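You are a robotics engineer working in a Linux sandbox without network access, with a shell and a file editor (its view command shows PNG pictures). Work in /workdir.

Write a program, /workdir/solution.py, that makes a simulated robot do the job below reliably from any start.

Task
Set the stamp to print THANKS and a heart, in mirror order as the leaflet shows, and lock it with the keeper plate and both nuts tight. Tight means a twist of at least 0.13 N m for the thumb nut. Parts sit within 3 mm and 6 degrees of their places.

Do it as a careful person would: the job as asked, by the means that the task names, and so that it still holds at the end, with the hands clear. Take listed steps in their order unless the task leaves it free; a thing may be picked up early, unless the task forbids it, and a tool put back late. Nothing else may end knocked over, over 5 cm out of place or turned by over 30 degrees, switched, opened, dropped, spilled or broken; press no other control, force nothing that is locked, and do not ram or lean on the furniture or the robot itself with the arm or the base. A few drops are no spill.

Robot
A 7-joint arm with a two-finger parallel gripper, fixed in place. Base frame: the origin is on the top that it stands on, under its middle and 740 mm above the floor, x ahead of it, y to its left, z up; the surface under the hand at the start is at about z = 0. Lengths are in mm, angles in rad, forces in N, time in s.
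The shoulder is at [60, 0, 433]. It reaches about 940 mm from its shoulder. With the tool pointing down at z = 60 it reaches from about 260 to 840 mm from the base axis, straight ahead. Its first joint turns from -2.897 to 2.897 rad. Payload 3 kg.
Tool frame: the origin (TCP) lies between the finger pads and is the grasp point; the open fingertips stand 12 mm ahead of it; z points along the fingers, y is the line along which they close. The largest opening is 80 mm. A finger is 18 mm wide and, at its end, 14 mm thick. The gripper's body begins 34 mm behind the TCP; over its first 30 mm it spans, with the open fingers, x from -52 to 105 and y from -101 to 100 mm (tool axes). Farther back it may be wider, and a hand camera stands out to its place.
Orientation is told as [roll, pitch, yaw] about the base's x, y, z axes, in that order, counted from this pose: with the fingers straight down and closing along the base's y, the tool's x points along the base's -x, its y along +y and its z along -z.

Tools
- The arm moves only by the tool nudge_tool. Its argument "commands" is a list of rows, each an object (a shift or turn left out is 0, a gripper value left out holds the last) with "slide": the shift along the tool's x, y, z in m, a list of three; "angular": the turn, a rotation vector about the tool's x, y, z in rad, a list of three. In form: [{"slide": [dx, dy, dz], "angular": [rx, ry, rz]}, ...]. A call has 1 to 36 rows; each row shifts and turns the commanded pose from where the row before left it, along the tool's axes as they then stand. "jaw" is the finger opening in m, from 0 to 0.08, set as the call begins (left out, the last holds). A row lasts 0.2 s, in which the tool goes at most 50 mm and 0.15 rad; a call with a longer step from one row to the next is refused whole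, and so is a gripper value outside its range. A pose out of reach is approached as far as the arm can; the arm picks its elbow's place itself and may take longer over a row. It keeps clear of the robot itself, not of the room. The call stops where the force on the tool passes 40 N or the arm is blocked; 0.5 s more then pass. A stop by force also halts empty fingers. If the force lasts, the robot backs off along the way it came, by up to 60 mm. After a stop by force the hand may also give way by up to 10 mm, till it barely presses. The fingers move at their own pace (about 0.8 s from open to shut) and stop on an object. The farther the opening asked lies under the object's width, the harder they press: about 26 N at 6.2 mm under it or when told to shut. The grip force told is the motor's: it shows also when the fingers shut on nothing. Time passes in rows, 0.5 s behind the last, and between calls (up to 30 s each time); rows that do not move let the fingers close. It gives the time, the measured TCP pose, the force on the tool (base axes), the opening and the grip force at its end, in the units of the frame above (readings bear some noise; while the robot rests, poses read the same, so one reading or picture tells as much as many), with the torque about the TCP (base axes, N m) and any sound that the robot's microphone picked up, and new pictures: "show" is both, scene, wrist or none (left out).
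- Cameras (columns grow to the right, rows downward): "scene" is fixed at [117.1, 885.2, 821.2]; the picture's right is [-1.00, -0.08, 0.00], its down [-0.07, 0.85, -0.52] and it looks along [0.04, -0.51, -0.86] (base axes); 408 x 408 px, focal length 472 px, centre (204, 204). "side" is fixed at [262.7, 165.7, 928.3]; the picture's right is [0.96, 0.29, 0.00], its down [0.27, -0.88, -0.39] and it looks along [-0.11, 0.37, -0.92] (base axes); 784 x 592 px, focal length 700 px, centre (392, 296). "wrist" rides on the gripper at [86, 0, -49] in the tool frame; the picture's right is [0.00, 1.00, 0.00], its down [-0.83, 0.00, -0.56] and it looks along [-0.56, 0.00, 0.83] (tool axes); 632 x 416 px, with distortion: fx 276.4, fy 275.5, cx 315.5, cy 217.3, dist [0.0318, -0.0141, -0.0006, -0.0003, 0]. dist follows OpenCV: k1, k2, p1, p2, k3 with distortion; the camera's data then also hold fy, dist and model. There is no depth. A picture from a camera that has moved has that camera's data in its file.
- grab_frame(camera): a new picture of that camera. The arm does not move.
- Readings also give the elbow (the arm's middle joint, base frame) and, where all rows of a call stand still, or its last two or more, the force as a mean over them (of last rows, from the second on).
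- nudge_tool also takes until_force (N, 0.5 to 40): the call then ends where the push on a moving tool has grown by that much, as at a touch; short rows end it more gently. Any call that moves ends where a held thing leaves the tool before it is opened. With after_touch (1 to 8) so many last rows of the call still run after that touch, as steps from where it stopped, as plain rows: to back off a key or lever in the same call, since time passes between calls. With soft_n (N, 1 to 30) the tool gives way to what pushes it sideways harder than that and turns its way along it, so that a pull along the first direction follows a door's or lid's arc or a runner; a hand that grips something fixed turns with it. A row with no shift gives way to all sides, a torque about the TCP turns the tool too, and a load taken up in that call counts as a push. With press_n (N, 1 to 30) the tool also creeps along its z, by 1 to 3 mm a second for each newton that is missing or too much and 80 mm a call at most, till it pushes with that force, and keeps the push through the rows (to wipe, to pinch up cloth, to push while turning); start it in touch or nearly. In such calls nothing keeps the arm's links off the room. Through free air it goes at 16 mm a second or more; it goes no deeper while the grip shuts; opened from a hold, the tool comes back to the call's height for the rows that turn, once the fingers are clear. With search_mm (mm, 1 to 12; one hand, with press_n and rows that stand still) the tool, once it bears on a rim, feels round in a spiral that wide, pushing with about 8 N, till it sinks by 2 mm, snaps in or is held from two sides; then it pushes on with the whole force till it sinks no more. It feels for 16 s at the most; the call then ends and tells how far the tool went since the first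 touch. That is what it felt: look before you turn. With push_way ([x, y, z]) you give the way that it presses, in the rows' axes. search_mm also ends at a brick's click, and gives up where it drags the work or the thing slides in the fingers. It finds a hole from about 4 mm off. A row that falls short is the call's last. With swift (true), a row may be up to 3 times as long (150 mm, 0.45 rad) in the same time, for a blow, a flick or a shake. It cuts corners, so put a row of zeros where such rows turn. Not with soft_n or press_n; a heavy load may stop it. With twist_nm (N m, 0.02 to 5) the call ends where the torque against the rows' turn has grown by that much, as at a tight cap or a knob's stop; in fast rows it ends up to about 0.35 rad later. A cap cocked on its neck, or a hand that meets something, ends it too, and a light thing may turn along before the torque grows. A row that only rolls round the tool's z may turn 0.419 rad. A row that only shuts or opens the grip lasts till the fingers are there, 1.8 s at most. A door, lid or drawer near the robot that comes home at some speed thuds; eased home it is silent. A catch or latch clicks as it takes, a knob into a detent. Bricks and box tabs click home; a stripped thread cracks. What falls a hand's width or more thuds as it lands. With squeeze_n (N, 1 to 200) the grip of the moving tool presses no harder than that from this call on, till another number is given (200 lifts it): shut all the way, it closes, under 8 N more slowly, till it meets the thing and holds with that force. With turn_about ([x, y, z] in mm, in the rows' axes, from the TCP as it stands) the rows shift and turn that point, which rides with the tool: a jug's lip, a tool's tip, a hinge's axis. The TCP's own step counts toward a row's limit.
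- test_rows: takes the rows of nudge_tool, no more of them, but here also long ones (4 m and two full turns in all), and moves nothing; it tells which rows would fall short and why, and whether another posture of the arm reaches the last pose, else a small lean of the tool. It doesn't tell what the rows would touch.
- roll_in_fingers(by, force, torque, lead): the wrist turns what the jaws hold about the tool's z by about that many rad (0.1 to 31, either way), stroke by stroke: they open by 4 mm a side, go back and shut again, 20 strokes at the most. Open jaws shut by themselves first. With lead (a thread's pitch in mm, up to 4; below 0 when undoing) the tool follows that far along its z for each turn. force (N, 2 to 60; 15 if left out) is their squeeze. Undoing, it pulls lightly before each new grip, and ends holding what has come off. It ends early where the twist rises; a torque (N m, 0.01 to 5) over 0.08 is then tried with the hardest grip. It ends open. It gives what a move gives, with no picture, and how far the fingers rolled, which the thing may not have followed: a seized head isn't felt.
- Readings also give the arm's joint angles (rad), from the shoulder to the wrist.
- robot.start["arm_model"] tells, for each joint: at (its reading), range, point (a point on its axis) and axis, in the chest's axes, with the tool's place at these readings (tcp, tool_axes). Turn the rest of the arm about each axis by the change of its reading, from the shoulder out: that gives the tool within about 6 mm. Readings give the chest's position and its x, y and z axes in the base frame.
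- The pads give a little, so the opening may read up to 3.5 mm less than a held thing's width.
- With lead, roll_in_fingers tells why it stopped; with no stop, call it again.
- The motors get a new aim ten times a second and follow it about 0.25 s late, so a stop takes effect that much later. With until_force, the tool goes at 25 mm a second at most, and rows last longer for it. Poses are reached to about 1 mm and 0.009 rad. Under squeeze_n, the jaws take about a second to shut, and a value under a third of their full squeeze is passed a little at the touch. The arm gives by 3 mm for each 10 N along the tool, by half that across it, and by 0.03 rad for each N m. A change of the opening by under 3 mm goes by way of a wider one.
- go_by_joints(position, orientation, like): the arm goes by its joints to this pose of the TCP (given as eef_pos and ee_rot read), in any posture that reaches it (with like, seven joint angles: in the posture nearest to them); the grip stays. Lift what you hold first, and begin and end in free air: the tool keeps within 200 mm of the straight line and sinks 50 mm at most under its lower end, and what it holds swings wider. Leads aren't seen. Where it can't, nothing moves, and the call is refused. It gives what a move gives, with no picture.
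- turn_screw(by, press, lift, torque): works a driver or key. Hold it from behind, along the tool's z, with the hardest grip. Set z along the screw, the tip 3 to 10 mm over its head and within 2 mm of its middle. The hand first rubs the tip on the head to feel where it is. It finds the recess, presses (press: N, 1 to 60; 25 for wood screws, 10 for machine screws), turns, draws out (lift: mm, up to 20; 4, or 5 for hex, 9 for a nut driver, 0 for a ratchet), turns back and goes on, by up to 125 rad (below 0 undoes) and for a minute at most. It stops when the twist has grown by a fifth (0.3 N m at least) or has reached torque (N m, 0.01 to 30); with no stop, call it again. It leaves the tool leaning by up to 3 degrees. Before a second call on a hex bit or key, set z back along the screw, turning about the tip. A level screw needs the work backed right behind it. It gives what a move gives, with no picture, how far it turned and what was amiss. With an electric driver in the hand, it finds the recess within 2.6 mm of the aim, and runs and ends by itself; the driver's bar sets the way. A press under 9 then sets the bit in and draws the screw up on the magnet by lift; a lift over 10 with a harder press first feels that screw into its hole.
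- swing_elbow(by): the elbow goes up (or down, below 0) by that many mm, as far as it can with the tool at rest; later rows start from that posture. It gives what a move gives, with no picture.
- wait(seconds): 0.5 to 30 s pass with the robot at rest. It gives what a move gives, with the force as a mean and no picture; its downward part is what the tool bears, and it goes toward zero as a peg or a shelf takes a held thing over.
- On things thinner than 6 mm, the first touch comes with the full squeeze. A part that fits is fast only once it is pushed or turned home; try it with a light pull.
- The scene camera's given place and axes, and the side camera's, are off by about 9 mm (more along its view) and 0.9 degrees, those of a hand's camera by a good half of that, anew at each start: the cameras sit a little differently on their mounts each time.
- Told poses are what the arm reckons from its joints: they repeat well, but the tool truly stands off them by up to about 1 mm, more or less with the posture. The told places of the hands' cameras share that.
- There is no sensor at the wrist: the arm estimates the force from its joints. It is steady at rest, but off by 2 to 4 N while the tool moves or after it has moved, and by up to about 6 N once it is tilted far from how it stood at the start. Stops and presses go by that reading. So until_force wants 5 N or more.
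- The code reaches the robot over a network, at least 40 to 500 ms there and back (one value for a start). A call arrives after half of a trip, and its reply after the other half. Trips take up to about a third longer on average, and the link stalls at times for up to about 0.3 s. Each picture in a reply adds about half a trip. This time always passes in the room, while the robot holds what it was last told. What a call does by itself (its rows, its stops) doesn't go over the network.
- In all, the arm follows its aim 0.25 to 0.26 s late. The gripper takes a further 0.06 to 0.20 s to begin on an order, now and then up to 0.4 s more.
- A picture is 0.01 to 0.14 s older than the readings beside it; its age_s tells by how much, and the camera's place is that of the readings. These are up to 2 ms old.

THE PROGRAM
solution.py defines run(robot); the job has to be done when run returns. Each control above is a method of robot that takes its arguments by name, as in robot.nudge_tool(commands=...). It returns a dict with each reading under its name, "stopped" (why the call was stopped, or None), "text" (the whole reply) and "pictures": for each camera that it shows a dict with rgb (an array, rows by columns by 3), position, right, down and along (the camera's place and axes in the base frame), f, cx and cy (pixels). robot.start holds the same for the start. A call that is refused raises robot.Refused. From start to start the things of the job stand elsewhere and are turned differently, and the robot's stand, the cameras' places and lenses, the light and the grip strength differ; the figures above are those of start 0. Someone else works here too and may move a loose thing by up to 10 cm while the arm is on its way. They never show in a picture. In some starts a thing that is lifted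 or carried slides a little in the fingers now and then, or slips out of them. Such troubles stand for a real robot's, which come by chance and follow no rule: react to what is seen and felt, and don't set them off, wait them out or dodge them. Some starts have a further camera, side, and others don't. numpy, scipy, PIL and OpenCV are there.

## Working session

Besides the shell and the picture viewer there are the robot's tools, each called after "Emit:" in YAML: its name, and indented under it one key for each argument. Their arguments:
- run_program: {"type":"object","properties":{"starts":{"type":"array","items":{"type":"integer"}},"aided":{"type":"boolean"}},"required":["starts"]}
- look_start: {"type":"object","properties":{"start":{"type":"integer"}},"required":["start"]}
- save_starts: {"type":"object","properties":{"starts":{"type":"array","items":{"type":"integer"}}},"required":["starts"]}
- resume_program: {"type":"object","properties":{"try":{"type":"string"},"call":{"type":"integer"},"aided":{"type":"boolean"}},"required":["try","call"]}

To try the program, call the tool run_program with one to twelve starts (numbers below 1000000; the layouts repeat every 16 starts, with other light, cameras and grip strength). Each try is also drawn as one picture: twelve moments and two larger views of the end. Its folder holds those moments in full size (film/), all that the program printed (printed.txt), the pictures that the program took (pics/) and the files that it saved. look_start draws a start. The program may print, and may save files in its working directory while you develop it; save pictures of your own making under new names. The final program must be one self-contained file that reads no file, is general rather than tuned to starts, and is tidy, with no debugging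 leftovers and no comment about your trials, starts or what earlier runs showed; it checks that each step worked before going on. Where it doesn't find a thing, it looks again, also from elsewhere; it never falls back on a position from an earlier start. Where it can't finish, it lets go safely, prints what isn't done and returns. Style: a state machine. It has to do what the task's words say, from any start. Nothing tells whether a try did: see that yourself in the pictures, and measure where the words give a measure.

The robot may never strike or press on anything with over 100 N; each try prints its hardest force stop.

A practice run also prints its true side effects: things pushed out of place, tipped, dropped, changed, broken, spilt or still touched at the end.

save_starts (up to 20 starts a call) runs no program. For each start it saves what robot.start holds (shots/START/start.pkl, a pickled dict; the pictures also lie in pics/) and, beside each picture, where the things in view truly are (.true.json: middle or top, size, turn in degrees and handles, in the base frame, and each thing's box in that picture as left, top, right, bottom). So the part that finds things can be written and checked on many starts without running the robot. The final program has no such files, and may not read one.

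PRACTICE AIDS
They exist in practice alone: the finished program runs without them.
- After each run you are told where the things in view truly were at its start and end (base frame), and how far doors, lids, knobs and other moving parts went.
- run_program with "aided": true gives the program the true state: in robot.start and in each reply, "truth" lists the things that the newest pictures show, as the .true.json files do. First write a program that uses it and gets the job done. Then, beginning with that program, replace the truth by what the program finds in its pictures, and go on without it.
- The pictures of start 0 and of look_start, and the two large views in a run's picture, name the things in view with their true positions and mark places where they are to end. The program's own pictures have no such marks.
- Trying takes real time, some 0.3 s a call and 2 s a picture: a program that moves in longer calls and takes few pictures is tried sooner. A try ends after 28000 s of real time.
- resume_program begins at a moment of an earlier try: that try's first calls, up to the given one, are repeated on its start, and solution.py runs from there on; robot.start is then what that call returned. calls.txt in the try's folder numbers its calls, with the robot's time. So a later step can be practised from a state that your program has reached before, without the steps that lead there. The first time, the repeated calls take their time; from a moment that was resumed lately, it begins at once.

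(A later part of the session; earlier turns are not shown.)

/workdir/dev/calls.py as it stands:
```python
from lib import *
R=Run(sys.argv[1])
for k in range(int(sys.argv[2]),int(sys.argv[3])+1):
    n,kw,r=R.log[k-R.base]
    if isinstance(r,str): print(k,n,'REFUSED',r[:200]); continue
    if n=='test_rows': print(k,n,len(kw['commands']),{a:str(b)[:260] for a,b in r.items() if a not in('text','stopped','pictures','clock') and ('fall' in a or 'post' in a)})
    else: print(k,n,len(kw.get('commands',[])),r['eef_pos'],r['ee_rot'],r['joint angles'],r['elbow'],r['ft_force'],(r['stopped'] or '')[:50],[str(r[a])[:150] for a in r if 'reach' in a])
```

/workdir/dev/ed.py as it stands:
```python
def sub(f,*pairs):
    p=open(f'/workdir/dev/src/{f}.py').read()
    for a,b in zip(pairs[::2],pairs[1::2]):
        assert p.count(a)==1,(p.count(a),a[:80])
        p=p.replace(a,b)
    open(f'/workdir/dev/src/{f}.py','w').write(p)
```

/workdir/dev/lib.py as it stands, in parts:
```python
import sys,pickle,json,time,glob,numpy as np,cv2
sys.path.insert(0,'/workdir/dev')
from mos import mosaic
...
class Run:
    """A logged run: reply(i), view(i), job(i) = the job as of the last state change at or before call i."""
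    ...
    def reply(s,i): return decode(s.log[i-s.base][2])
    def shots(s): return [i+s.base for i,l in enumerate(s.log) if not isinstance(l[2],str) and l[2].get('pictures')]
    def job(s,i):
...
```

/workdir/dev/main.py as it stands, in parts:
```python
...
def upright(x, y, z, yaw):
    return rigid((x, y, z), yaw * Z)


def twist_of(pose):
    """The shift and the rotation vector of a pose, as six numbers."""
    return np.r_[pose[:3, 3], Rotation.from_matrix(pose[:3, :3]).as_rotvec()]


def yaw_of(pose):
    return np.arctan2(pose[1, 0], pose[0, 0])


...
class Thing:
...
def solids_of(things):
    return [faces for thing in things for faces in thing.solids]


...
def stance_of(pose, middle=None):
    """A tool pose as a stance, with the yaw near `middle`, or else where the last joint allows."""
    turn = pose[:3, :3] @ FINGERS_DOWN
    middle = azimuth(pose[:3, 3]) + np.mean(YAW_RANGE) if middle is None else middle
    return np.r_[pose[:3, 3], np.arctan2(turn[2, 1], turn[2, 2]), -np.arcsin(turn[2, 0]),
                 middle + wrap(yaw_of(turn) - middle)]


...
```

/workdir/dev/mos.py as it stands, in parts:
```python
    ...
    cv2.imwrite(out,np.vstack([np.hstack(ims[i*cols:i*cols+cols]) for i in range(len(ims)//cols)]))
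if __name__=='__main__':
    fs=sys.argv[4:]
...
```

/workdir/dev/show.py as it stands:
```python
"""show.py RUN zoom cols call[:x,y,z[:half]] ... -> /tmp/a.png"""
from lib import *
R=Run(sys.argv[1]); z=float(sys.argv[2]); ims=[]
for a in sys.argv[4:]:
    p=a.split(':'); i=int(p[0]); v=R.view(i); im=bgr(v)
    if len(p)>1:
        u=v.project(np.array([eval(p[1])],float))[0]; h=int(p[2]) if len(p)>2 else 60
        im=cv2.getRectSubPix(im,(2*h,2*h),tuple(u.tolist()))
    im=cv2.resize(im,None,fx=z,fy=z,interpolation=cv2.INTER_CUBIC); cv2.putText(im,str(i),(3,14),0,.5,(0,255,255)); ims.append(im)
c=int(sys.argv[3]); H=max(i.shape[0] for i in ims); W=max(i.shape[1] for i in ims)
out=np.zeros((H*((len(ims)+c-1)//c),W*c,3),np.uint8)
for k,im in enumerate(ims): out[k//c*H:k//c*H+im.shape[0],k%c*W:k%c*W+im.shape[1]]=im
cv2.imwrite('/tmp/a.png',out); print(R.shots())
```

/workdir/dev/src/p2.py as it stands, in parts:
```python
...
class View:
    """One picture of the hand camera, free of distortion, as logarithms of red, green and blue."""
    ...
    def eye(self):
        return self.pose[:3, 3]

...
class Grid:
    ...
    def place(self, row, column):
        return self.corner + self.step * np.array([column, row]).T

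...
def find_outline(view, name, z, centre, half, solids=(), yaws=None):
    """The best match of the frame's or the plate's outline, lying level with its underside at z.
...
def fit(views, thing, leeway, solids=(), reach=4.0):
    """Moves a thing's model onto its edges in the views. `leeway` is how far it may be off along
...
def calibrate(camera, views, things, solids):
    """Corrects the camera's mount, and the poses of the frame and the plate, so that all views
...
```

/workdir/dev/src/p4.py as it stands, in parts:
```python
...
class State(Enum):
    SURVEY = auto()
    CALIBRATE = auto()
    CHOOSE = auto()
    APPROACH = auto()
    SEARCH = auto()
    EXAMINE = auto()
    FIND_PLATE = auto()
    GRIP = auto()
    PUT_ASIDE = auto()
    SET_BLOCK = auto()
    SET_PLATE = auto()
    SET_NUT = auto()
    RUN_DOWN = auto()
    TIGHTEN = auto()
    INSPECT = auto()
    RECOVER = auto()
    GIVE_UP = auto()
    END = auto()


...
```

```bash
cd /workdir; grep -h "mount" runs/02[3-9]_start*/dbg.txt | cut -c1-120; ls -d runs/02[3-9]_start* | tr '\n' ' '
```

```text
[15]    mount [ 88.25   2.74 -52.9 ] -0.49 19 [507.66 265.56  -0.49] 174.71
[15]    mount [ 97.49   0.3  -53.36] -0.48 19 [549.11 304.    -0.48] 175.18
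[15]    mount [ 91.85   0.28 -56.68] 0.11 19 [612.43 248.24   0.11] 173.87
[15]    mount [ 79.29  -0.96 -50.89] 0.04 17 [ 305.4  -309.82    0.04] 92.45
[15]    mount [ 88.25   2.87 -53.32] -0.44 19 [507.55 265.6   -0.44] 174.69
[15]    mount [ 86.56   0.13 -49.01] -0.02 19 [216.94 572.66  -0.02] 50.15
[15]    mount [ 84.83  -1.64 -50.06] 0.22 18 [574.31 248.18   0.22] 4.76
[15]    mount [ 98.09  -2.07 -56.18] 0.13 14 [ 415.28 -314.42    0.13] 111.47
[15]    mount [ 91.88   0.25 -56.03] -0.44 17 [612.25 248.1   -0.44] 173.9
[15]    mount [ 79.61  -1.09 -50.63] 0.17 17 [ 305.3  -309.92    0.17] 92.41
[15]    mount [ 88.37   1.02 -45.9 ] 0.04 18 [ 54.53 495.17   0.04] 42.53
[15]    mount [ 98.67   1.55 -54.42] -0.39 19 [142.42 507.34  -0.39] 41.83
[15]    mount [ 88.9   -4.36 -54.1 ] -0.14 19 [ 56.51 458.    -0.14] 44.86
[15]    mount [ 89.64   1.99 -54.19] -0.17 18 [106.83 461.2   -0.17] 48.4
[15]    mount [ 83.52   0.1  -47.47] 0.21 19 [612.75 248.06   0.21] 173.82
[15]    mount [ 90.7    2.12 -53.43] -0.2 18 [ 305.42 -310.28   -0.2 ] 92.28
[15]    mount [ 87.27   3.92 -53.7 ] -0.06 20 [506.71 244.4   -0.06] 4.43
[15]    mount [ 89.95  -0.55 -49.89] -0.04 12 [ 414.43 -314.26   -0.04] 111.38
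[15]    mount [ 88.59   0.84 -45.37] -0.24 18 [ 54.22 495.11  -0.24] 42.59
[17]    mount [ 82.88  -5.61 -45.54] 0.11 22 [346.98 313.63   0.11] -0.84
[15]    mount [ 97.4    1.66 -55.12] -0.12 18 [157.58 599.56  -0.12] 49.46
[15]    mount [ 88.76  -4.3  -54.06] -0.15 20 [ 56.36 457.92  -0.15] 44.81
[15]    mount [ 85.74   7.06 -46.77] -0.04 17 [ 32.2  437.11  -0.04] 45.57
[17]    mount [ 90.79   1.93 -57.02] -0.07 21 [ 46.51 396.3   -0.07] 40.44
[15]    mount [ 86.7   -3.38 -44.98] 0.37 18 [506.97 265.01   0.37] 174.69
[15]    mount [ 82.92  -4.75 -46.47] -0.47 17 [549.49 302.3   -0.47] 175.01
[15]    mount [ 80.55  -0.71 -46.15] -0.18 15 [217.26 572.79  -0.18] 50.22
[15]    mount [ 91.67  -1.88 -52.93] -6.86 15 [573.75 249.13  -6.86] 4.92
[15]    mount [ 82.49  -2.41 -51.76] 0.04 18 [ 54.28 495.1    0.04] 42.53
[15]    mount [ 83.34  -0.48 -44.  ] 6.76 15 [347.47 313.49   6.76] 179.05
runs/023_start10 runs/023_start11 runs/023_start8 runs/023_start9 runs/024_start10 runs/024_start12 runs/024_start14 runs/024_start15 runs/024_start8 runs/024_start9 runs/025_start15 runs/026_start8 runs/027_start16 runs/027_start19 runs/027_start22 runs/027_start23 runs/027_start24 runs/027_start25 runs/027_start29 runs/027_start31 runs/028_start16 runs/028_start17 runs/028_start18 runs/028_start22 runs/029_start20 runs/029_start21 runs/029_start26 runs/029_start27 runs/029_start28 runs/029_start30 runs/029_start32 runs/029_start33 
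```

```bash
cd /workdir; cat dev/src/p2.py | sed -n 260,375p
```

```text
    keep[keep] = view.sees(apply(pose, points[keep]), solids)
    points, along = points[keep], along[keep]
    pixels = view.project(apply(pose, points))
    tangent = view.project(apply(pose, points + 0.1 * along)) - pixels
    tangent /= norm(tangent, axis=1)[:, None] + 1e-9
    normal = tangent[:, ::-1] * (-1, 1)

    spans = pixels[:, None] - pixels[None]
    across = np.abs((spans * normal[:, None]).sum(2))
    crowded = ((across > 0.7) & (across < 2.5) & (np.abs((spans * tangent[:, None]).sum(2)) < 6)
               & (np.abs(tangent @ tangent.T) > 0.98)).any(1) & (reach < 2.5)
    points, pixels, tangent, normal = (a[~crowded] for a in (points, pixels, tangent, normal))
    if not len(points):
        return np.zeros(0), np.zeros((0, 6)), 0

    steps = np.arange(-reach - 1, reach + 1.01, 0.5)
    profile = 0
    for shift in (-1.2, 0, 1.2):
        probe = pixels[:, None] + steps[:, None] * normal[:, None] + shift * tangent[:, None]
        profile = profile + cv2.remap(view.rgb, probe.astype(np.float32), None, cv2.INTER_CUBIC) / 3
    slope = norm(profile[:, 2:] - profile[:, :-2], axis=2)
    before, peak, after = slope[:, :-2], slope[:, 1:-1], slope[:, 2:]
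    merit = np.sqrt(peak) * np.exp(-0.5 * (steps[2:-2] / reach) ** 2) * (peak >= before) * (peak >= after)
    at = np.arange(len(points)), merit.argmax(1)
    offsets = steps[2:-2][at[1]] + 0.25 * (before[at] - after[at]) \
        / np.minimum(before[at] - 2 * peak[at] + after[at], -1e-6)
    found = (merit[at] > 0) & (peak[at] > 3)

    local = apply(to_camera, points)
    pull = normal * np.diag(view.camera.lens)[:2] / local[:, 2:]
    pull = np.c_[pull, -(pull * local[:, :2]).sum(1) / local[:, 2]] @ to_camera[:3, :3]
    return offsets[found], np.c_[pull, np.cross(points, pull)][found], len(points)


@dataclass
class Fit:
    pose: np.ndarray
    support: float                     # the share of the edges looked for that were found in place
    information: np.ndarray


LEVEL = (5, 5, 0.05, 1e-4, 1e-4, 0.1)              # leeway of a thing that stands at a known height
NEARBY = (1, 1, 1, 0.03, 0.03, 0.03)               # of one that was measured before
FREE = (5, 5, 5, 0.1, 0.1, 0.1)


def fit(views, thing, leeway, solids=(), reach=4.0):
    """Moves a thing's model onto its edges in the views. `leeway` is how far it may be off along
    and about its own axes, `reach` how many pixels the first search spans."""
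    pose, stiffness = thing.pose, np.diag(1 / np.square(leeway))
    for reach in [r for r in (16, 12, 9, 7, 5, 4, 3) if r <= reach] + [2.5, 2, 1.5, 1.5]:
        offsets, slopes, counts = zip(*(edge_offsets(v, thing.shape, pose, solids, reach) for v in views))
        offsets, slopes = np.concatenate(offsets), np.vstack(slopes)
        tolerance = np.maximum(0.9, thing.shape.rounding * norm(slopes[:, :3], axis=1))
        moved, step, scale = twist_of(inv(thing.pose) @ pose), np.zeros(6), np.maximum(reach / 4, 0.39 * tolerance)
        for _ in range(4):
            weights = 1 / (1 + ((offsets - slopes @ step) / scale) ** 2) / (8 * scale ** 2)
            information = slopes.T @ (slopes * weights[:, None])
            step = np.linalg.solve(information + stiffness, slopes.T @ (weights * offsets) - stiffness @ moved)
        pose = pose @ rigid(step[:3], step[3:])
    support = (np.abs(offsets - slopes @ step) < tolerance).sum() / max(sum(counts), 20)
    return Fit(pose, support, information)


class Silhouette:
    """The warm patch that a view shows near a point, on a small screen with 1 mm cells. A cell
    counts +1 in the patch, -1 outside it, and 0 where other things could be the cause."""

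    HALF = 48

    def __init__(self, view, point, wooden, others):
        self.eye, self.turn = view.eye, view.pose[:3, :3]
        local = (point - self.eye) @ self.turn
        self.depth, self.corner = local[2], local[:2] - self.HALF
        cells = Grid(local, self.HALF, 1).points(self.depth)
        points, size = cells @ self.turn.T + self.eye, (2 * self.HALF + 1,) * 2
        rgb = cv2.remap(view.rgb, view.project(points).reshape(*size, 2).astype(np.float32), None, cv2.INTER_LINEAR)
        warm = warmth(np.log(rgb + 6) - view.camera.table_colour) > WARM
        beyond = self.eye + 2 * (points - self.eye)
        telling = view.sees(points, others, 2) & ~(warm.ravel() & hidden(beyond, self.eye, wooden, 2.5))
        telling = telling.reshape(size)
        patches = cv2.morphologyEx((warm & telling).astype(np.uint8), cv2.MORPH_OPEN, np.ones((2, 2)))
        patch = np.zeros(size, np.uint8)
        for outline in cv2.findContours(patches, cv2.RETR_EXTERNAL, cv2.CHAIN_APPROX_NONE)[0]:
            if cv2.pointPolygonTest(outline, (self.HALF,) * 2, True) > -14:
                cv2.drawContours(patch, [outline], 0, 1, -1)
        ink = np.zeros(size, np.uint8)
        if patch.any():
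            cv2.fillConvexPoly(ink, cv2.convexHull(cv2.findNonZero(patch)), 1)
            ink &= rgb[..., 0] < 0.7 * np.percentile(rgb[patch > 0, 0], 80)
        self.gain = np.where(patch | ink, 1, -1 * telling).astype(np.float32)
        self.area = (self.gain > 0).sum()
        self.ray = (points[self.gain.ravel() > 0].mean(0) if self.area else point) - self.eye

    def match(self, hulls):
        cover = np.zeros(self.gain.shape, np.float32)
        for corners in hulls:
            local = (corners - self.eye) @ self.turn
            cells = (local[:, :2] * self.depth / local[:, 2:] - self.corner) * 16
            cv2.fillConvexPoly(cover, cv2.convexHull(cells.astype(np.int32)), 1, cv2.LINE_8, 4)
        return np.vdot(cover, self.gain)


def find_pose(views, name, point, wooden, others):
    """The pose of a block or nut that lies near a point in any way: first by its silhouettes in
    the views, then by its edges. `wooden` and `others` are the solids of the known things."""
    shape = SHAPES[name]
    for _ in range(3):
        screens = [Silhouette(view, point, wooden, others) for view in views]
        across = [(np.eye(3) - np.outer(s.ray, s.ray) / (s.ray @ s.ray)) * (s.area > 40) for s in screens]
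        point = np.linalg.solve(sum(across) + 0.01 * np.eye(3),
                                sum(a @ s.eye for a, s in zip(across, screens)) + 0.01 * point)
    centred = rigid(-shape.boxes[0].mean(0))
    area = max(sum(screen.area for screen in screens), 300)

    def match(pose):
```

```bash
cd /workdir; cat dev/src/p2.py | sed -n 400,516p
```

```text
        others = solids + solids_of(t for t in things if t is not thing)
        score, pose = find_outline(view, thing.name, thing.place[2], thing.place, 36, others,
                                   yaw_of(thing.pose) + np.linspace(-0.07, 0.07, 7))
        seen = fit([view], Thing(thing.name, pose), (5, 5, 10, 0.015, 0.015, 0.05), others, reach=9)
        if score > 0.35 and seen.support > 0.5:
            spread = inv(seen.information + 1e-6 * np.eye(6)) + np.diag(np.square([0.25] * 3 + [0.0015] * 3))
            sightings.append((view.tool, inv(view.pose) @ seen.pose, index, np.linalg.cholesky(inv(spread)).T))

    def unpack(x):
        poses = [upright(*thing.place, yaw_of(thing.pose)) @ upright(dx, dy, x[6], turn)
                 for thing, (dx, dy, turn) in zip(things, x[7:].reshape(-1, 3))]
        return camera.mount @ rigid(x[:3], x[3:6]), poses

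    def errors(x):
        mount, poses = unpack(x)
        misses = [weight @ twist_of(inv(tool @ mount @ seen) @ poses[index])
                  for tool, seen, index, weight in sightings]
        return np.concatenate([*misses, x / np.r_[[8] * 3, [0.012] * 3, 0.6, [30, 30, 0.2] * len(things)]])

    x = np.zeros(7 + 3 * len(things))
    for loss in ('soft_l1', 'cauchy'):
        x = least_squares(errors, x, loss=loss, f_scale=2, x_scale='jac').x
    agreeing = (norm(errors(x)[:-len(x)].reshape(-1, 6), axis=1) < 6).sum()
    camera.mount, poses = unpack(x)
    for thing, pose in zip(things, poses):
        thing.pose = pose
    return x[6], agreeing


def stereo_points(first, second, normal):
    """Places of the corners in the first view, found by trying each height against the second.
    The surface round each corner is taken to have the given normal."""
    greys = [np.log(view.rgb.mean(2) + 6) for view in (first, second)]
    corners = cv2.goodFeaturesToTrack(greys[0], 1500, 0.002, 4)
    if corners is None:
        return np.zeros((0, 3))
    patches = corners + Grid((0, 0), 4, 1).points(0)[:, :2].astype(np.float32)
    middles = first.rays(corners[:, 0])
    middles /= np.maximum(-middles[:, 2:], 0.05)
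    rays = first.rays(patches.reshape(-1, 2)).reshape(len(corners), -1, 3)
    rays = (rays * ((middles @ normal)[:, None] / np.minimum(rays @ normal, -0.05))[..., None]).reshape(-1, 3)

    def texture(grey, pixels):
        values = cv2.remap(grey, pixels.reshape(patches.shape).astype(np.float32), None, cv2.INTER_LINEAR)
        values -= values.mean(1, keepdims=True)
        return values / (norm(values, axis=1, keepdims=True) + 0.02)

    drops = 1 / np.linspace(1 / (first.eye[2] + 20), 1 / (first.eye[2] - 285), 130)
    wanted = texture(greys[0], patches)
    match = np.array([(wanted * texture(greys[1], second.project(first.eye + drop * rays))).sum(1)
                      for drop in drops])
    best = match.argmax(0)
    rival = np.where(np.abs(np.arange(len(drops))[:, None] - best) > 4, match, -1).max(0)
    points = first.eye + middles * drops[best][:, None]
    clear = (match.max(0) > 0.7) & (1 - rival > 1.3 * (1 - match.max(0)))
    return points[clear & first.sees(points) & second.sees(points)]


def best_sheet(points):
    """The plane leaning back like a leaflet that most points lie on: its pose and those points."""
    def gaps(sheet, points):
        return points @ heading(sheet[0] + np.pi / 2) - np.tan(LEAFLET_LEAN) * (points[:, 2] - 5) - sheet[1]

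    most = 0
    for yaw in np.arange(0, 2 * np.pi, 0.02):
        feet = np.sort(gaps((yaw, 0), points))
        counts = np.searchsorted(feet, feet + 8) - np.arange(len(feet))
        if counts.max() > most:
            most, sheet = counts.max(), (yaw, feet[counts.argmax()] + 4)
    for _ in range(3):
        along = points @ heading(sheet[0])
        order = np.sort(along[np.abs(gaps(sheet, points)) < 5])
        run = max(np.split(order, np.nonzero(np.diff(order) > 90)[0] + 1), key=len)
        on = (np.abs(gaps(sheet, points)) < 5) & (along >= run[0]) & (along <= run[-1])
        sheet = least_squares(gaps, sheet, loss='soft_l1', args=(points[on],)).x
    foot = heading(sheet[0] + np.pi / 2) * (sheet[1] - 5 * np.tan(LEAFLET_LEAN))
    return upright(*foot, sheet[0]), on


def find_leaflets(pairs):
    """The leaflets in pairs of views, as (pose, left end, right end)."""
    def raised_points(normal):
        points = np.vstack([stereo_points(*pair, normal) for pair in pairs])
        return points[(points[:, 2] > 40) & (points[:, 2] < 280)]

    def in_sight(pose, x):
        points = apply(pose, [(x, z * np.tan(LEAFLET_LEAN), z) for z in range(30, 240, 20)])
        return np.any([a.sees(points) & b.sees(points) for a, b in pairs], axis=0).sum()

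    points, found = raised_points(Z), []
    if len(points) >= 20:
        points = raised_points(best_sheet(points)[0][:3, :3] @ (0, -np.cos(LEAFLET_LEAN), np.sin(LEAFLET_LEAN)))
    while len(points) >= 20:
        pose, on = best_sheet(points)
        if on.sum() < 20:
            break
        along = np.sort(apply(inv(pose), points[on])[:, 0])
        left, right = along[1] - 12, along[-2] + 12
        if in_sight(pose, left - 30) > in_sight(pose, right + 30):
            right = max(right, left + LEAFLET_WIDTH)
        else:
            left = min(left, right - LEAFLET_WIDTH)
        if np.ptp(points[on, 2]) > 30:
            found.append((pose, left, right))
        points = points[~on & (distance(points, [leaflet_solid(pose, left, right)]) > 20)]
    return found


def bare_table(view, grid, solids):
    """Which cells are in sight, and which of those show the table with nothing on it."""
    colours, seen = view.flatten(grid, 0, solids)
    colours = cv2.GaussianBlur(colours, (0, 0), 0.8)
    rough = cv2.morphologyEx(colours.mean(2), cv2.MORPH_GRADIENT, np.ones((3, 3))) > 0.14
    plain = (np.abs(warmth(colours)) < 0.11) & (np.abs(redness(colours)) < 0.08) & (colours.mean(2) > -0.75)
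    return seen, seen & plain & ~rough
```

```bash
cd /workdir; cat dev/src/p2.py | sed -n 392,402p; cat > /tmp/cal.py <<'EOF'
import sys; sys.path.insert(0,'/workdir/dev')
from lib import *
def setup(tag):
    R=Run(tag); c=[s['call'] for s in R.snaps if s['state']=='CALIBRATE'][0]; e=[s['call'] for s in R.snaps if s['state']=='CHOOSE'][0]
    j=R.job(c); views=[View(j.camera,R.reply(i)) for i in R.shots() if 0<i<=e]
    return R,j,views
if __name__=='__main__':
  for tag in sys.argv[1:]:
    R,j,views=setup(tag); print(tag,len(views),j.camera.mount[:3,3],j.frame.place,j.plate.place)
    things=[j.frame,j.plate]
    for k,view in enumerate(views):
        out=[]
        for thing in things:
            others=j.room.screens+solids_of(t for t in things if t is not thing)
            score,pose=find_outline(view,thing.name,thing.place[2],thing.place,36,others,yaw_of(thing.pose)+np.linspace(-.07,.07,7))
            seen=fit([view],Thing(thing.name,pose),(5,5,10,.015,.015,.05),others,reach=9)
            out.append('%.2f %.2f %s'%(score,seen.support,seen.pose[:3,3].round(1)))
        print(k,view.eye.round(),stance_of(view.tool)[3:],*out,sep=' | ')
    print(calibrate(j.camera,views,things,j.room.screens),j.camera.mount[:3,3])
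EOF
python /tmp/cal.py 029_start30 029_start33
```

```text
    return best, match(best.pose @ inv(centred))


def calibrate(camera, views, things, solids):
    """Corrects the camera's mount, and the poses of the frame and the plate, so that all views
    agree. Returns the height of the table and the number of sightings that agree."""
    sightings = []
    for view, (index, thing) in itertools.product(views, enumerate(things)):
        others = solids + solids_of(t for t in things if t is not thing)
        score, pose = find_outline(view, thing.name, thing.place[2], thing.place, 36, others,
                                   yaw_of(thing.pose) + np.linspace(-0.07, 0.07, 7))
029_start30 10 [ 86.3   -0.04 -49.2 ] [566.65 252.22   0.  ] [552.65 122.22  12.  ]
0 | [391. 157. 473.] | [0.   0.3  0.44] | 0.49 0.91 [571.  246.5   1.2] | 0.71 1.00 [560.4 116.   -1.2]
1 | [446. 182. 472.] | [0.   0.3  0.44] | 0.65 0.99 [574.5 248.3  -2.6] | 0.77 0.99 [560.6 116.3  -1.3]
2 | [491. -73. 472.] | [ 0.    0.3  -0.16] | 0.83 0.90 [576.5 247.3 -10.9] | 0.73 1.00 [561.9 115.6  -0.4]
3 | [550. -82. 472.] | [ 0.    0.3  -0.16] | 0.84 0.94 [576.9 248.1 -11.1] | 0.73 1.00 [561.6 115.9   0.4]
4 | [353. 323. 472.] | [0.   0.3  0.83] | 0.87 1.00 [572.8 250.6  -9.9] | 0.80 0.96 [558.5 118.1   2.6]
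5 | [393. 367. 472.] | [0.   0.3  0.83] | 0.87 1.00 [572.4 250.3  -9.5] | 0.80 1.00 [558.5 117.5   2.6]
6 | [518. 339. 174.] | [-0.   -0.   -1.05] | 0.73 0.50 [578.  251.3  -0.6] | 0.23 0.65 [568.5 127.3  13.8]
7 | [544. 250. 200.] | [-0.    0.4   0.09] | 0.52 1.00 [576.1 250.5 -12.1] | 0.67 0.94 [560.1 117.2  -0.6]
8 | [571. 154. 174.] | [-0.01 -0.    1.62] | 0.81 0.52 [575.  251.   -3.7] | 0.23 0.94 [563.1 123.8  10.1]
9 | [590. 252. 199.] | [-0.    0.4   3.15] | 0.46 0.92 [565.3 247.7 -11.5] | 0.65 0.95 [556.1 114.9  -0.6]
(np.float64(-6.857464629678838), np.int64(15)) [ 91.67  -1.88 -52.93]
029_start33 10 [ 86.2    0.33 -49.5 ] [348.62 315.16   0.  ] [347.03 214.18  12.  ]
0 | [337. 239. 473.] | [-0.    0.3   0.72] | 0.77 1.00 [348.8 315.2  14.3] | 0.78 1.00 [344.4 218.5  24.4]
1 | [383. 279. 473.] | [-0.    0.3   0.71] | 0.74 0.97 [348.8 316.1  13.5] | 0.77 1.00 [343.8 218.4  22.8]
2 | [414.  91. 473.] | [0.   0.3  0.25] | 0.71 0.95 [350.2 315.4  11.7] | 0.72 1.00 [345.3 218.6  22.6]
3 | [472. 107. 473.] | [0.   0.3  0.25] | 0.67 0.99 [349.4 318.9   6.4] | 0.62 0.99 [345.  221.4  15.3]
4 | [174. 348. 472.] | [-0.    0.3   1.25] | 0.74 1.00 [347.5 313.9  12.4] | 0.81 0.99 [343.6 216.5  22.1]
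5 | [192. 405. 473.] | [0.   0.3  1.25] | 0.77 1.00 [346.6 314.5  12.2] | 0.71 1.00 [342.9 217.1  22.5]
6 | [250. 307. 174.] | [0.   0.   0.08] | 0.37 0.83 [364.1 313.4  12.7] | 0.63 0.98 [342.9 215.   21.4]
7 | [349. 292. 200.] | [0.   0.4  1.61] | 0.57 0.89 [346.6 314.3  13.2] | 0.49 0.76 [345.2 215.6  19.5]
8 | [447. 314. 174.] | [ 0.   -0.    3.13] | 0.34 0.98 [352.  313.1  13. ] | 0.57 0.92 [342.9 213.8  21.4]
9 | [365. 331. 199.] | [-0.   0.4  3.9] | 0.58 0.95 [347.3 312.6  13.2] | 0.36 0.99 [344.2 213.8  23. ]
(np.float64(6.755440086310229), np.int64(15)) [ 83.34  -0.48 -44.  ]
```

```bash
cd /workdir/dev; cat > /tmp/e.py <<'EOF'
import sys; sys.path.insert(0,'/workdir/dev')
from ed import sub
sub('p2',
'''    x = np.zeros(7 + 3 * len(things))
    for loss in ('soft_l1', 'cauchy'):
        x = least_squares(errors, x, loss=loss, f_scale=2, x_scale='jac').x
''','''    x = np.zeros(7 + 3 * len(things))
    most = np.where(np.arange(len(x)) == 6, TABLE_ERROR, np.inf)
    for loss in ('soft_l1', 'cauchy'):
        x = least_squares(errors, x, bounds=(-most, most), loss=loss, f_scale=2, x_scale='jac').x
''',
'''WARM = 0.25 ''','''TABLE_ERROR = 1.0                      # how far off z = 0 the arm may reckon the table
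WARM = 0.25 ''',
'''        poses = [upright(*thing.place, yaw_of(thing.pose)) @ upright(dx, dy, x[6], turn)
''','''        poses = [upright(*thing.place, yaw_of(thing.pose)) @ upright(dx, dy, x[6] - things[0].place[2], turn)
''')
EOF
python /tmp/e.py; cat > /tmp/cal2.py <<'EOF'
import sys; sys.path.insert(0,'/tmp')
from cal import *
for tag in sys.argv[1:]:
    R,j,views=setup(tag); things=[j.frame,j.plate]; m0=j.camera.mount.copy(); out=[]
    for k in range(3):
        t=time.time(); z,n=calibrate(j.camera,views,things,j.room.screens)
        out.append('%.2f %d %s %s'%(z,n,twist_of(inv(m0)@j.camera.mount)*(1,1,1,57,57,57),j.frame.place[:2].round(1)))
    print(tag,*out,sep='\n   ')
EOF
python /tmp/cal2.py 029_start30 029_start33 029_start27 029_start28 024_start15 027_start31
```

```text
029_start30
   -0.53 15 [ -1.7   -1.18 -12.16  -0.35   0.22  -0.22] [573.4 249. ]
   -0.17 17 [ -1.83  -1.33 -13.01  -0.41   0.22  -0.22] [573.5 249.3]
   -0.17 17 [ -1.83  -1.34 -13.01  -0.41   0.22  -0.22] [573.5 249.3]
029_start33
   0.71 15 [-0.83 -1.79 12.15  0.44  0.07 -0.31] [347.5 313.6]
   0.22 18 [-1.04 -1.75 12.8   0.48  0.12 -0.31] [347.4 313.6]
   0.21 18 [-1.04 -1.75 12.81  0.48  0.12 -0.31] [347.4 313.6]
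029_start27
   -0.47 17 [-5.28  0.54  4.31  0.17 -0.12  0.31] [549.5 302.3]
   -0.48 18 [-5.28  0.55  4.33  0.18 -0.13  0.32] [549.5 302.3]
   -0.48 18 [-5.27  0.54  4.34  0.18 -0.13  0.32] [549.5 302.3]
029_start28
   -0.18 15 [-0.12  1.9   5.83 -0.21 -0.02 -0.2 ] [217.3 572.8]
   -0.22 16 [-0.21  1.88  5.83 -0.21  0.   -0.18] [217.3 572.7]
   -0.21 16 [-0.22  1.88  5.83 -0.21  0.   -0.18] [217.2 572.7]
024_start15
   0.13 14 [ -2.98  -5.95 -15.77   0.23   0.54  -0.26] [ 415.3 -314.4]
   -0.05 14 [ -3.08  -6.14 -15.73   0.23   0.57  -0.26] [ 415.2 -314.3]
   0.08 13 [ -3.07  -5.99 -15.8    0.24   0.56  -0.25] [ 415.3 -314.3]
027_start31
   -0.04 12 [-1.05 -3.7  -2.48  0.19 -0.21 -0.02] [ 414.4 -314.3]
   -0.03 13 [-1.01 -3.7  -2.46  0.19 -0.21 -0.02] [ 414.4 -314.3]
   -0.03 13 [-1.01 -3.7  -2.46  0.18 -0.21 -0.02] [ 414.4 -314.3]
```

```bash
cd /workdir/dev; cat > /tmp/e.py <<'EOF'
import sys; sys.path.insert(0,'/workdir/dev')
from ed import sub
sub('p4',
'''        self.room.table, agreeing = calibrate(self.camera, far + near, [self.frame, self.plate], self.room.screens)
''','''        for _ in range(2):
            self.room.table, agreeing = calibrate(self.camera, far + near, [self.frame, self.plate], self.room.screens)
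''')
EOF
python /tmp/e.py; cd ..; grep -n "STATE SET_BLOCK K" runs/029_start27/dbg.txt | head -2; awk '/STATE APPROACH K/{f=1} f' runs/029_start27/dbg.txt | grep -v "lumps\|measure nut\|measure heart" | cut -c1-150 | head -90
```

```text
116:[115] STATE SET_BLOCK K 219.3
[109] STATE APPROACH K 209.0
[110]    grip [386.78 310.58  20.53   0.     0.     2.49] True 21.7 39.7 0.59 1 33.27
[111]    measure K [388.62 309.42  -0.47] -37.49 0.0 0.86
[111]    measure K [388.62 309.42  -0.47] -37.41 0.0 0.84
[111] STATE GRIP K 211.8
[115]    shut [ 0.36  0.46 -0.63  0.    0.   -0.  ] 21.4 26.0
[115] STATE SET_BLOCK K 219.3
[117]    load [ 0.09  0.14  0.41 -0.08  0.49 -0.02] 0.84 21.4
[117]    refit frame [ 0.09 -0.27 -0.01 -0.    0.   -0.08] 0.89
[122]    down [-2.1   0.03  0.11 -0.08  0.09 -0.29] [-1.9, 0.7, 0.0] True
[127]    refit frame [ 0.05  0.29 -0.    0.   -0.    0.1 ] 0.91
[127]    built T [55.19  0.18  8.   -0.   -0.   -0.53] 0.36 0.91
[127]    built H [37.03 -0.34  8.   -0.   -0.    0.33] 0.46 0.93
[127]    built A [19.   -0.33  8.   -0.   -0.    0.  ] 0.34 0.93
[127]    built N [ 0.7  -0.08  8.   -0.   -0.    0.16] 0.36 0.99
[127]    built K [-18.3  -0.4   8.    0.   -0.   -0.5] 1.41 0.97
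[127] STATE CHOOSE K 236.4
[127] STATE APPROACH S 236.4
[128]    grip [686.64  27.38  20.53   0.     0.     0.96] True 21.7 39.7 0.59 1 5.52
[129]    measure S [684.57  26.29  -0.47] 49.95 0.0 0.84
[129] STATE GRIP S 241.7
[136]    shut [ 0.34 -0.12 -0.53 -0.    0.    0.  ] 21.4 25.8
[136] STATE SET_BLOCK S 252.9
[138]    load [ 1.6   0.13  0.7  -0.14 -1.14 -0.06] 0.72 21.4
[138]    refit frame [-0.3  -0.1   0.01 -0.    0.    0.16] 0.86
[144]    down [-3.84 -0.    1.05  0.26 -0.34  0.08] [-1.7, -1.7, 1.4] True
[148]    refit frame [ 0.4   0.18  0.   -0.    0.   -0.14] 0.87
[148]    built T [55.46  0.07  8.   -0.    0.   -0.54] 0.34 0.55
[148]    built H [37.14 -0.42  8.    0.   -0.   -0.1 ] 0.44 0.98
[148]    built A [19.07 -0.35  8.   -0.   -0.   -0.36] 0.42 0.94
[148]    built N [ 0.8  -0.02  8.   -0.    0.    0.26] 0.28 0.99
[148]    built K [-17.94  -0.41   8.    -0.     0.    -0.1 ] 0.97 0.9
[148]    built S [-36.51   0.16   8.    -0.    -0.     0.25] 1.39 0.92
[150]    refit frame [-0.47 -0.57 -0.01  0.    0.   -0.06] 0.9
[150]    built T [55.44  0.39  8.   -0.    0.   -0.54] 0.55 0.82
[150]    built S [-36.51   0.29   8.    -0.    -0.    -0.03] 1.35 0.92
[150] STATE CHOOSE S 279.5
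[150] STATE APPROACH S 279.5
[151]    grip [514.8  305.44  28.53   0.     0.    -0.09] True 21.7 39.7 0.59 1 36.92
[152]    measure S [514.42 305.46   7.53] -4.88 0.0 0.88
[152] STATE GRIP S 283.1
[156]    shut [-0.31  0.31  0.17 -0.    0.   -0.  ] 21.7 25.9
[156] STATE SET_BLOCK S 290.9
[158]    load [ 1.21  0.15  0.81 -0.06  0.85  0.02] 0.75 21.7
[158]    refit frame [0.37 0.24 0.   0.   0.   0.09] 0.9
[161]    down [-2.13 -0.03 -0.2  -0.06  0.05  0.17] [0.0, 0.3, 1.0] True
[167]    refit frame [ 0.25  0.1  -0.   -0.   -0.   -0.11] 0.82
[167]    built T [55.19  0.1   8.   -0.   -0.   -0.49] 0.29 0.98
[167]    built H [36.86 -0.38  8.   -0.   -0.    0.04] 0.53 0.98
[167]    built A [18.84 -0.26  8.   -0.01 -0.   -0.31] 0.46 0.85
[167]    built N [ 0.61 -0.02  8.   -0.    0.    0.01] 0.4 0.99
[167]    built K [-17.91  -0.65   8.    -0.    -0.    -0.6 ] 1.22 0.34
[167]    built S [-34.19  -0.13   8.    -0.     0.     0.  ] 1.02 0.81
[169]    refit frame [-0.71 -0.59 -0.01  0.    0.    0.07] 0.86
[169]    built K [-15.53  -0.32   8.    -0.     0.     0.23] 1.66 0.5
[169] STATE CHOOSE S 317.5
[169] STATE APPROACH S 317.5
[170]    grip [512.97 304.9   28.53   0.     0.    -0.09] True 21.7 39.7 0.59 1 37.1
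[171]    measure S [514.9  304.9    7.53] -4.18 0.0 0.48
[171] STATE EXAMINE S 321.2
[177]    pose [500.29 304.75  24.5 ] 124.26 24.97 0.78 0.54
[177] STATE APPROACH S 330.8
[178]    grip [501.69 311.94  30.72   0.04  -0.24   2.14] False 17.7 40.95 36.0 1 38.77
[179]    measure S [500.   313.62  30.67] -173.2 123.82 0.52
[179] STATE EXAMINE S 338.6
[185]    pose [498.87 305.09  21.47] 78.21 21.94 0.77 0.52
[185] STATE APPROACH S 351.3
[185] STATE SEARCH S 351.3
[185] STATE EXAMINE S 351.3
[187] STATE APPROACH S 355.8
[187] STATE SEARCH S 355.8
[187] STATE EXAMINE S 355.8
[189] STATE APPROACH S 358.3
[189] STATE SEARCH S 358.3
[189] STATE EXAMINE S 358.3
[191] STATE APPROACH S 361.4
[191] STATE SEARCH S 361.4
[191] STATE EXAMINE S 361.4
[193] STATE APPROACH S 366.1
[193] STATE SEARCH S 366.1
[193] STATE EXAMINE S 366.1
[195] STATE APPROACH S 370.6
[195] STATE SEARCH S 370.6
[195] STATE EXAMINE S 370.6
[197] STATE APPROACH S 374.9
[197] STATE SEARCH S 374.9
[197] STATE EXAMINE S 374.9
[199] STATE APPROACH S 379.1
[199] STATE SEARCH S 379.1
[199] STATE EXAMINE S 379.1
```

```bash
cd /workdir; python dev/calls.py 029_start27 115 168 | cut -c1-200; python dev/show.py 029_start27 3 3 127:520,305,20:45 148:520,305,20:45 150:520,305,20:45 167:520,305,20:45 169:520,305,20:45 171:520,305,20:45
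```

```text
115 nudge_tool 1 [387.4, 311.1, 19.9] [0.0, 0.003, 2.485] [0.449, 0.775, 0.147, 2.295, -0.96, 0.129, -0.976] [307.1, 131.9, 601.9] [-0.4, 1.3, -0.7]  []
116 test_rows 5 {}
117 nudge_tool 10 [528.1, 304.3, 65.8] [0.0, -0.002, 3.049] [0.026, 0.84, 0.478, 2.032, -0.843, 0.475, -1.906] [343.0, 45.0, 589.0] [-1.2, -0.6, 0.9]  []
118 nudge_tool 2 [528.2, 304.7, 57.5] [0.0, 0.007, 3.049] [0.045, 0.857, 0.456, 2.021, -0.864, 0.459, -1.887] [345.1, 48.8, 583.9] [-1.4, -0.5, -0.7]  []
119 nudge_tool 4 [528.2, 304.8, 36.2] [0.0, 0.007, 3.049] [0.072, 0.906, 0.424, 1.988, -0.888, 0.435, -1.869] [352.1, 55.0, 568.9] [-1.8, 0.5, -0.5]  []
120 nudge_tool 2 [528.1, 304.8, 36.3] [0.0, 0.007, 3.049] [0.072, 0.906, 0.424, 1.988, -0.888, 0.435, -1.869] [352.1, 55.0, 568.9] [-1.8, 1.0, 0.0]  []
121 nudge_tool 2 [527.7, 303.8, 36.3] [0.0, 0.007, 3.049] [0.07, 0.906, 0.422, 1.991, -0.89, 0.435, -1.869] [352.1, 54.0, 568.9] [-1.4, 0.7, -0.8]  []
122 nudge_tool 6 [528.4, 304.1, 27.8] [0.0, 0.007, 3.049] [0.08, 0.927, 0.412, 1.974, -0.897, 0.426, -1.864] [353.9, 57.1, 562.0] [-1.9, 0.7, 0.0] stopped in row 6: the force on the tool changed by []
123 nudge_tool 2 [530.2, 304.0, 28.9] [0.0, 0.007, 3.049] [0.077, 0.927, 0.414, 1.972, -0.894, 0.429, -1.869] [355.1, 56.0, 562.0] [-0.8, -0.7, -2.3]  []
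124 nudge_tool 2 [530.3, 304.0, 29.0] [0.0, 0.007, 3.049] [0.077, 0.927, 0.414, 1.972, -0.894, 0.429, -1.869] [355.1, 56.0, 562.0] [-0.7, -0.7, -2.0]  []
125 nudge_tool 2 [530.7, 304.0, 28.9] [0.0, 0.005, 3.049] [0.075, 0.929, 0.415, 1.97, -0.892, 0.431, -1.873] [355.1, 56.0, 562.0] [-2.2, 0.8, 0.9]  []
126 nudge_tool 1 [531.9, 303.5, 28.7] [0.0, 0.005, 3.049] [0.073, 0.929, 0.417, 1.967, -0.892, 0.433, -1.876] [355.0, 55.0, 561.9] [-0.5, 0.1, 1.3]  []
127 nudge_tool 3 [530.4, 303.2, 88.7] [-0.002, 0.008, 3.051] [-0.002, 0.787, 0.51, 2.061, -0.82, 0.496, -1.923] [335.0, 40.0, 605.0] [-0.1, -1.1, -1.0]  []
128 test_rows 5 {}
129 nudge_tool 16 [686.6, 27.1, 70.4] [-0.002, -0.008, 0.962] [-0.119, 0.852, 0.154, 1.826, -0.241, 0.476, -0.763] [350.8, -22.1, 579.8] [0.6, -0.4, 1.4]  []
130 nudge_tool 4 [686.1, 28.3, 46.2] [-0.001, -0.007, 0.875] [-0.091, 0.909, 0.127, 1.794, -0.223, 0.447, -0.688] [359.2, -17.0, 563.2] [-0.9, 1.8, 1.3]  []
131 nudge_tool 2 [686.0, 28.1, 46.3] [-0.001, -0.007, 0.875] [-0.093, 0.908, 0.127, 1.794, -0.223, 0.447, -0.688] [359.2, -17.0, 563.2] [-1.0, 1.1, 0.5]  []
132 nudge_tool 2 [686.0, 28.1, 46.0] [0.004, 0.005, 0.876] [-0.087, 0.911, 0.124, 1.785, -0.223, 0.464, -0.686] [360.2, -16.0, 562.0] [-0.4, 0.9, 0.6]  []
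133 nudge_tool 11 [686.2, 27.7, 19.7] [0.004, 0.005, 0.876] [-0.08, 0.977, 0.115, 1.744, -0.229, 0.44, -0.682] [368.1, -15.0, 542.1] [-1.1, 0.4, 2.7]  []
134 nudge_tool 2 [686.1, 27.8, 20.0] [0.0, -0.007, 0.876] [-0.086, 0.974, 0.119, 1.754, -0.229, 0.422, -0.686] [366.9, -16.0, 543.1] [0.8, 0.3, 1.5]  []
135 nudge_tool 2 [686.2, 27.6, 19.9] [-0.005, 0.002, 0.875] [-0.077, 0.974, 0.11, 1.751, -0.232, 0.426, -0.679] [367.0, -14.0, 543.2] [-1.4, -0.2, 2.1]  []
136 nudge_tool 1 [686.2, 27.7, 20.0] [-0.005, 0.002, 0.875] [-0.077, 0.974, 0.11, 1.751, -0.232, 0.426, -0.677] [367.0, -14.0, 543.2] [-2.3, -0.8, 0.6]  []
137 test_rows 7 {}
138 nudge_tool 19 [507.8, 305.5, 66.3] [-0.004, 0.003, 3.059] [0.038, 0.813, 0.469, 2.089, -0.878, 0.438, -1.859] [339.0, 48.0, 597.0] [0.5, 0.9, 2.2]  []
139 nudge_tool 2 [506.8, 305.3, 57.9] [-0.007, -0.014, 3.061] [0.033, 0.838, 0.471, 2.077, -0.871, 0.442, -1.874] [342.9, 47.0, 590.1] [1.2, 1.2, -0.8]  []
140 nudge_tool 4 [506.6, 305.3, 36.3] [-0.007, -0.014, 3.061] [0.063, 0.89, 0.435, 2.042, -0.899, 0.417, -1.855] [350.1, 53.1, 574.0] [-1.1, 0.3, 0.1]  []
141 nudge_tool 2 [506.6, 305.3, 36.3] [-0.007, -0.014, 3.061] [0.063, 0.89, 0.436, 2.042, -0.899, 0.417, -1.855] [350.1, 53.1, 574.0] [-1.6, 0.9, -1.2]  []
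142 nudge_tool 2 [508.1, 305.8, 36.1] [-0.007, -0.014, 3.061] [0.063, 0.892, 0.436, 2.037, -0.897, 0.421, -1.859] [349.8, 53.2, 573.1] [-1.3, 0.6, -0.7]  []
143 nudge_tool 2 [506.9, 306.3, 36.3] [-0.007, -0.014, 3.061] [0.065, 0.89, 0.436, 2.04, -0.899, 0.419, -1.855] [350.1, 53.2, 573.9] [-0.6, 0.2, 0.9]  []
144 nudge_tool 6 [506.9, 305.8, 28.4] [-0.007, -0.014, 3.061] [0.073, 0.909, 0.422, 2.026, -0.908, 0.408, -1.848] [352.1, 55.6, 568.0] [-1.7, -1.7, 1.4] stopped in row 5: the force on the tool changed
145 nudge_tool 2 [511.4, 305.9, 29.0] [-0.007, -0.014, 3.061] [0.068, 0.915, 0.429, 2.016, -0.901, 0.419, -1.862] [353.1, 54.0, 567.0] [-1.4, 1.5, -1.8]  []
146 nudge_tool 2 [511.4, 305.9, 29.0] [-0.007, -0.014, 3.061] [0.068, 0.915, 0.428, 2.016, -0.901, 0.417, -1.861] [353.1, 54.0, 567.0] [-1.2, 1.9, -1.5]  []
147 nudge_tool 1 [511.4, 305.9, 29.0] [-0.007, -0.014, 3.061] [0.068, 0.915, 0.428, 2.016, -0.901, 0.417, -1.861] [353.1, 54.0, 567.0] [-1.1, 1.1, -1.2]  []
148 nudge_tool 3 [512.2, 305.5, 88.8] [-0.007, -0.014, 3.061] [-0.016, 0.775, 0.531, 2.103, -0.82, 0.487, -1.918] [332.1, 37.9, 608.9] [-0.7, 2.3, -0.6]  []
149 test_rows 7 {}
150 nudge_tool 30 [552.5, 308.5, 147.5] [-0.002, 0.15, -0.967] [0.548, 0.574, -0.003, 2.065, 0.302, 0.532, 1.25] [266.0, 125.1, 653.0] [-1.7, 0.0, -1.3]  []
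151 test_rows 3 {}
152 nudge_tool 8 [515.2, 305.8, 78.0] [-0.004, 0.005, -0.086] [0.564, 0.688, 0.023, 2.14, -0.044, 0.321, 0.709] [281.9, 143.1, 625.0] [-1.0, 1.5, 0.4]  []
153 nudge_tool 4 [516.5, 306.0, 53.9] [-0.004, 0.005, -0.087] [0.565, 0.754, 0.019, 2.105, -0.045, 0.29, 0.709] [293.2, 149.0, 607.1] [-0.7, -0.1, -1.2]  []
154 nudge_tool 11 [516.1, 305.6, 28.6] [-0.004, 0.005, -0.087] [0.569, 0.822, 0.016, 2.07, -0.045, 0.257, 0.709] [302.0, 156.0, 587.9] [-0.8, 0.7, 1.3]  []
155 nudge_tool 2 [516.2, 305.7, 28.7] [-0.004, 0.005, -0.087] [0.569, 0.822, 0.016, 2.07, -0.045, 0.257, 0.709] [302.0, 156.0, 587.9] [-1.3, 0.1, 1.6]  []
156 nudge_tool 1 [516.1, 305.6, 28.7] [-0.004, 0.005, -0.087] [0.569, 0.822, 0.016, 2.07, -0.045, 0.257, 0.71] [302.0, 156.0, 587.9] [0.5, -1.3, 1.8]  []
157 test_rows 9 {}
158 nudge_tool 26 [509.1, 305.9, 66.9] [-0.001, -0.002, 3.053] [-0.014, 0.836, 0.522, 2.077, -0.927, 0.476, -1.829] [342.9, 37.2, 591.9] [-1.1, 0.2, 1.5]  []
159 nudge_tool 2 [509.1, 306.2, 58.7] [0.0, 0.012, 3.061] [0.009, 0.85, 0.496, 2.066, -0.958, 0.459, -1.806] [345.1, 42.1, 587.0] [-1.7, 0.7, 1.3]  []
160 nudge_tool 4 [509.5, 306.0, 37.9] [0.0, 0.012, 3.061] [0.038, 0.899, 0.461, 2.033, -0.986, 0.436, -1.787] [351.9, 48.0, 572.0] [0.7, 0.0, -1.2]  []
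161 nudge_tool 6 [510.3, 305.6, 28.6] [0.0, 0.014, 3.059] [0.051, 0.92, 0.445, 2.016, -0.998, 0.426, -1.778] [353.9, 50.1, 565.0] [0.0, 0.3, 1.0] stopped in row 6: the force on the tool changed by []
162 nudge_tool 2 [512.2, 305.9, 29.2] [0.0, 0.012, 3.061] [0.047, 0.923, 0.449, 2.011, -0.993, 0.431, -1.787] [355.1, 50.1, 565.1] [-0.2, 1.3, -0.3]  []
163 nudge_tool 2 [512.2, 305.8, 29.2] [0.0, 0.012, 3.061] [0.047, 0.923, 0.449, 2.011, -0.993, 0.431, -1.787] [355.1, 50.1, 565.1] [-0.3, 0.5, 0.1]  []
164 nudge_tool 2 [512.2, 305.8, 29.2] [0.0, 0.012, 3.061] [0.047, 0.923, 0.449, 2.011, -0.993, 0.431, -1.787] [355.1, 50.1, 565.1] [-0.6, 1.4, 0.1]  []
165 nudge_tool 2 [513.0, 305.5, 29.1] [0.0, 0.012, 3.061] [0.045, 0.923, 0.449, 2.009, -0.991, 0.433, -1.789] [355.0, 49.1, 564.0] [-0.4, -0.3, 1.4]  []
166 nudge_tool 1 [513.1, 305.5, 29.1] [0.0, 0.012, 3.061] [0.045, 0.923, 0.449, 2.009, -0.991, 0.433, -1.789] [355.0, 49.1, 564.0] [0.5, -0.3, 0.9]  []
167 nudge_tool 3 [512.1, 306.0, 88.8] [0.0, 0.012, 3.059] [-0.035, 0.782, 0.55, 2.103, -0.902, 0.496, -1.848] [334.1, 34.0, 607.0] [-0.1, -0.1, 0.2]  []
168 test_rows 7 {}
[0, 2, 3, 4, 5, 6, 7, 9, 11, 13, 15, 17, 23, 32, 42, 44, 52, 62, 64, 71, 82, 84, 94, 96, 102, 109, 111, 117, 127, 129, 138, 148, 150, 152, 158, 167, 169, 171, 173, 175, 177, 179, 181, 183, 185, 187, 189, 191, 193, 195, 197, 199, 201, 203, 205, 207, 209, 211, 213, 215, 217, 219, 221, 223, 225, 227, 229]
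```

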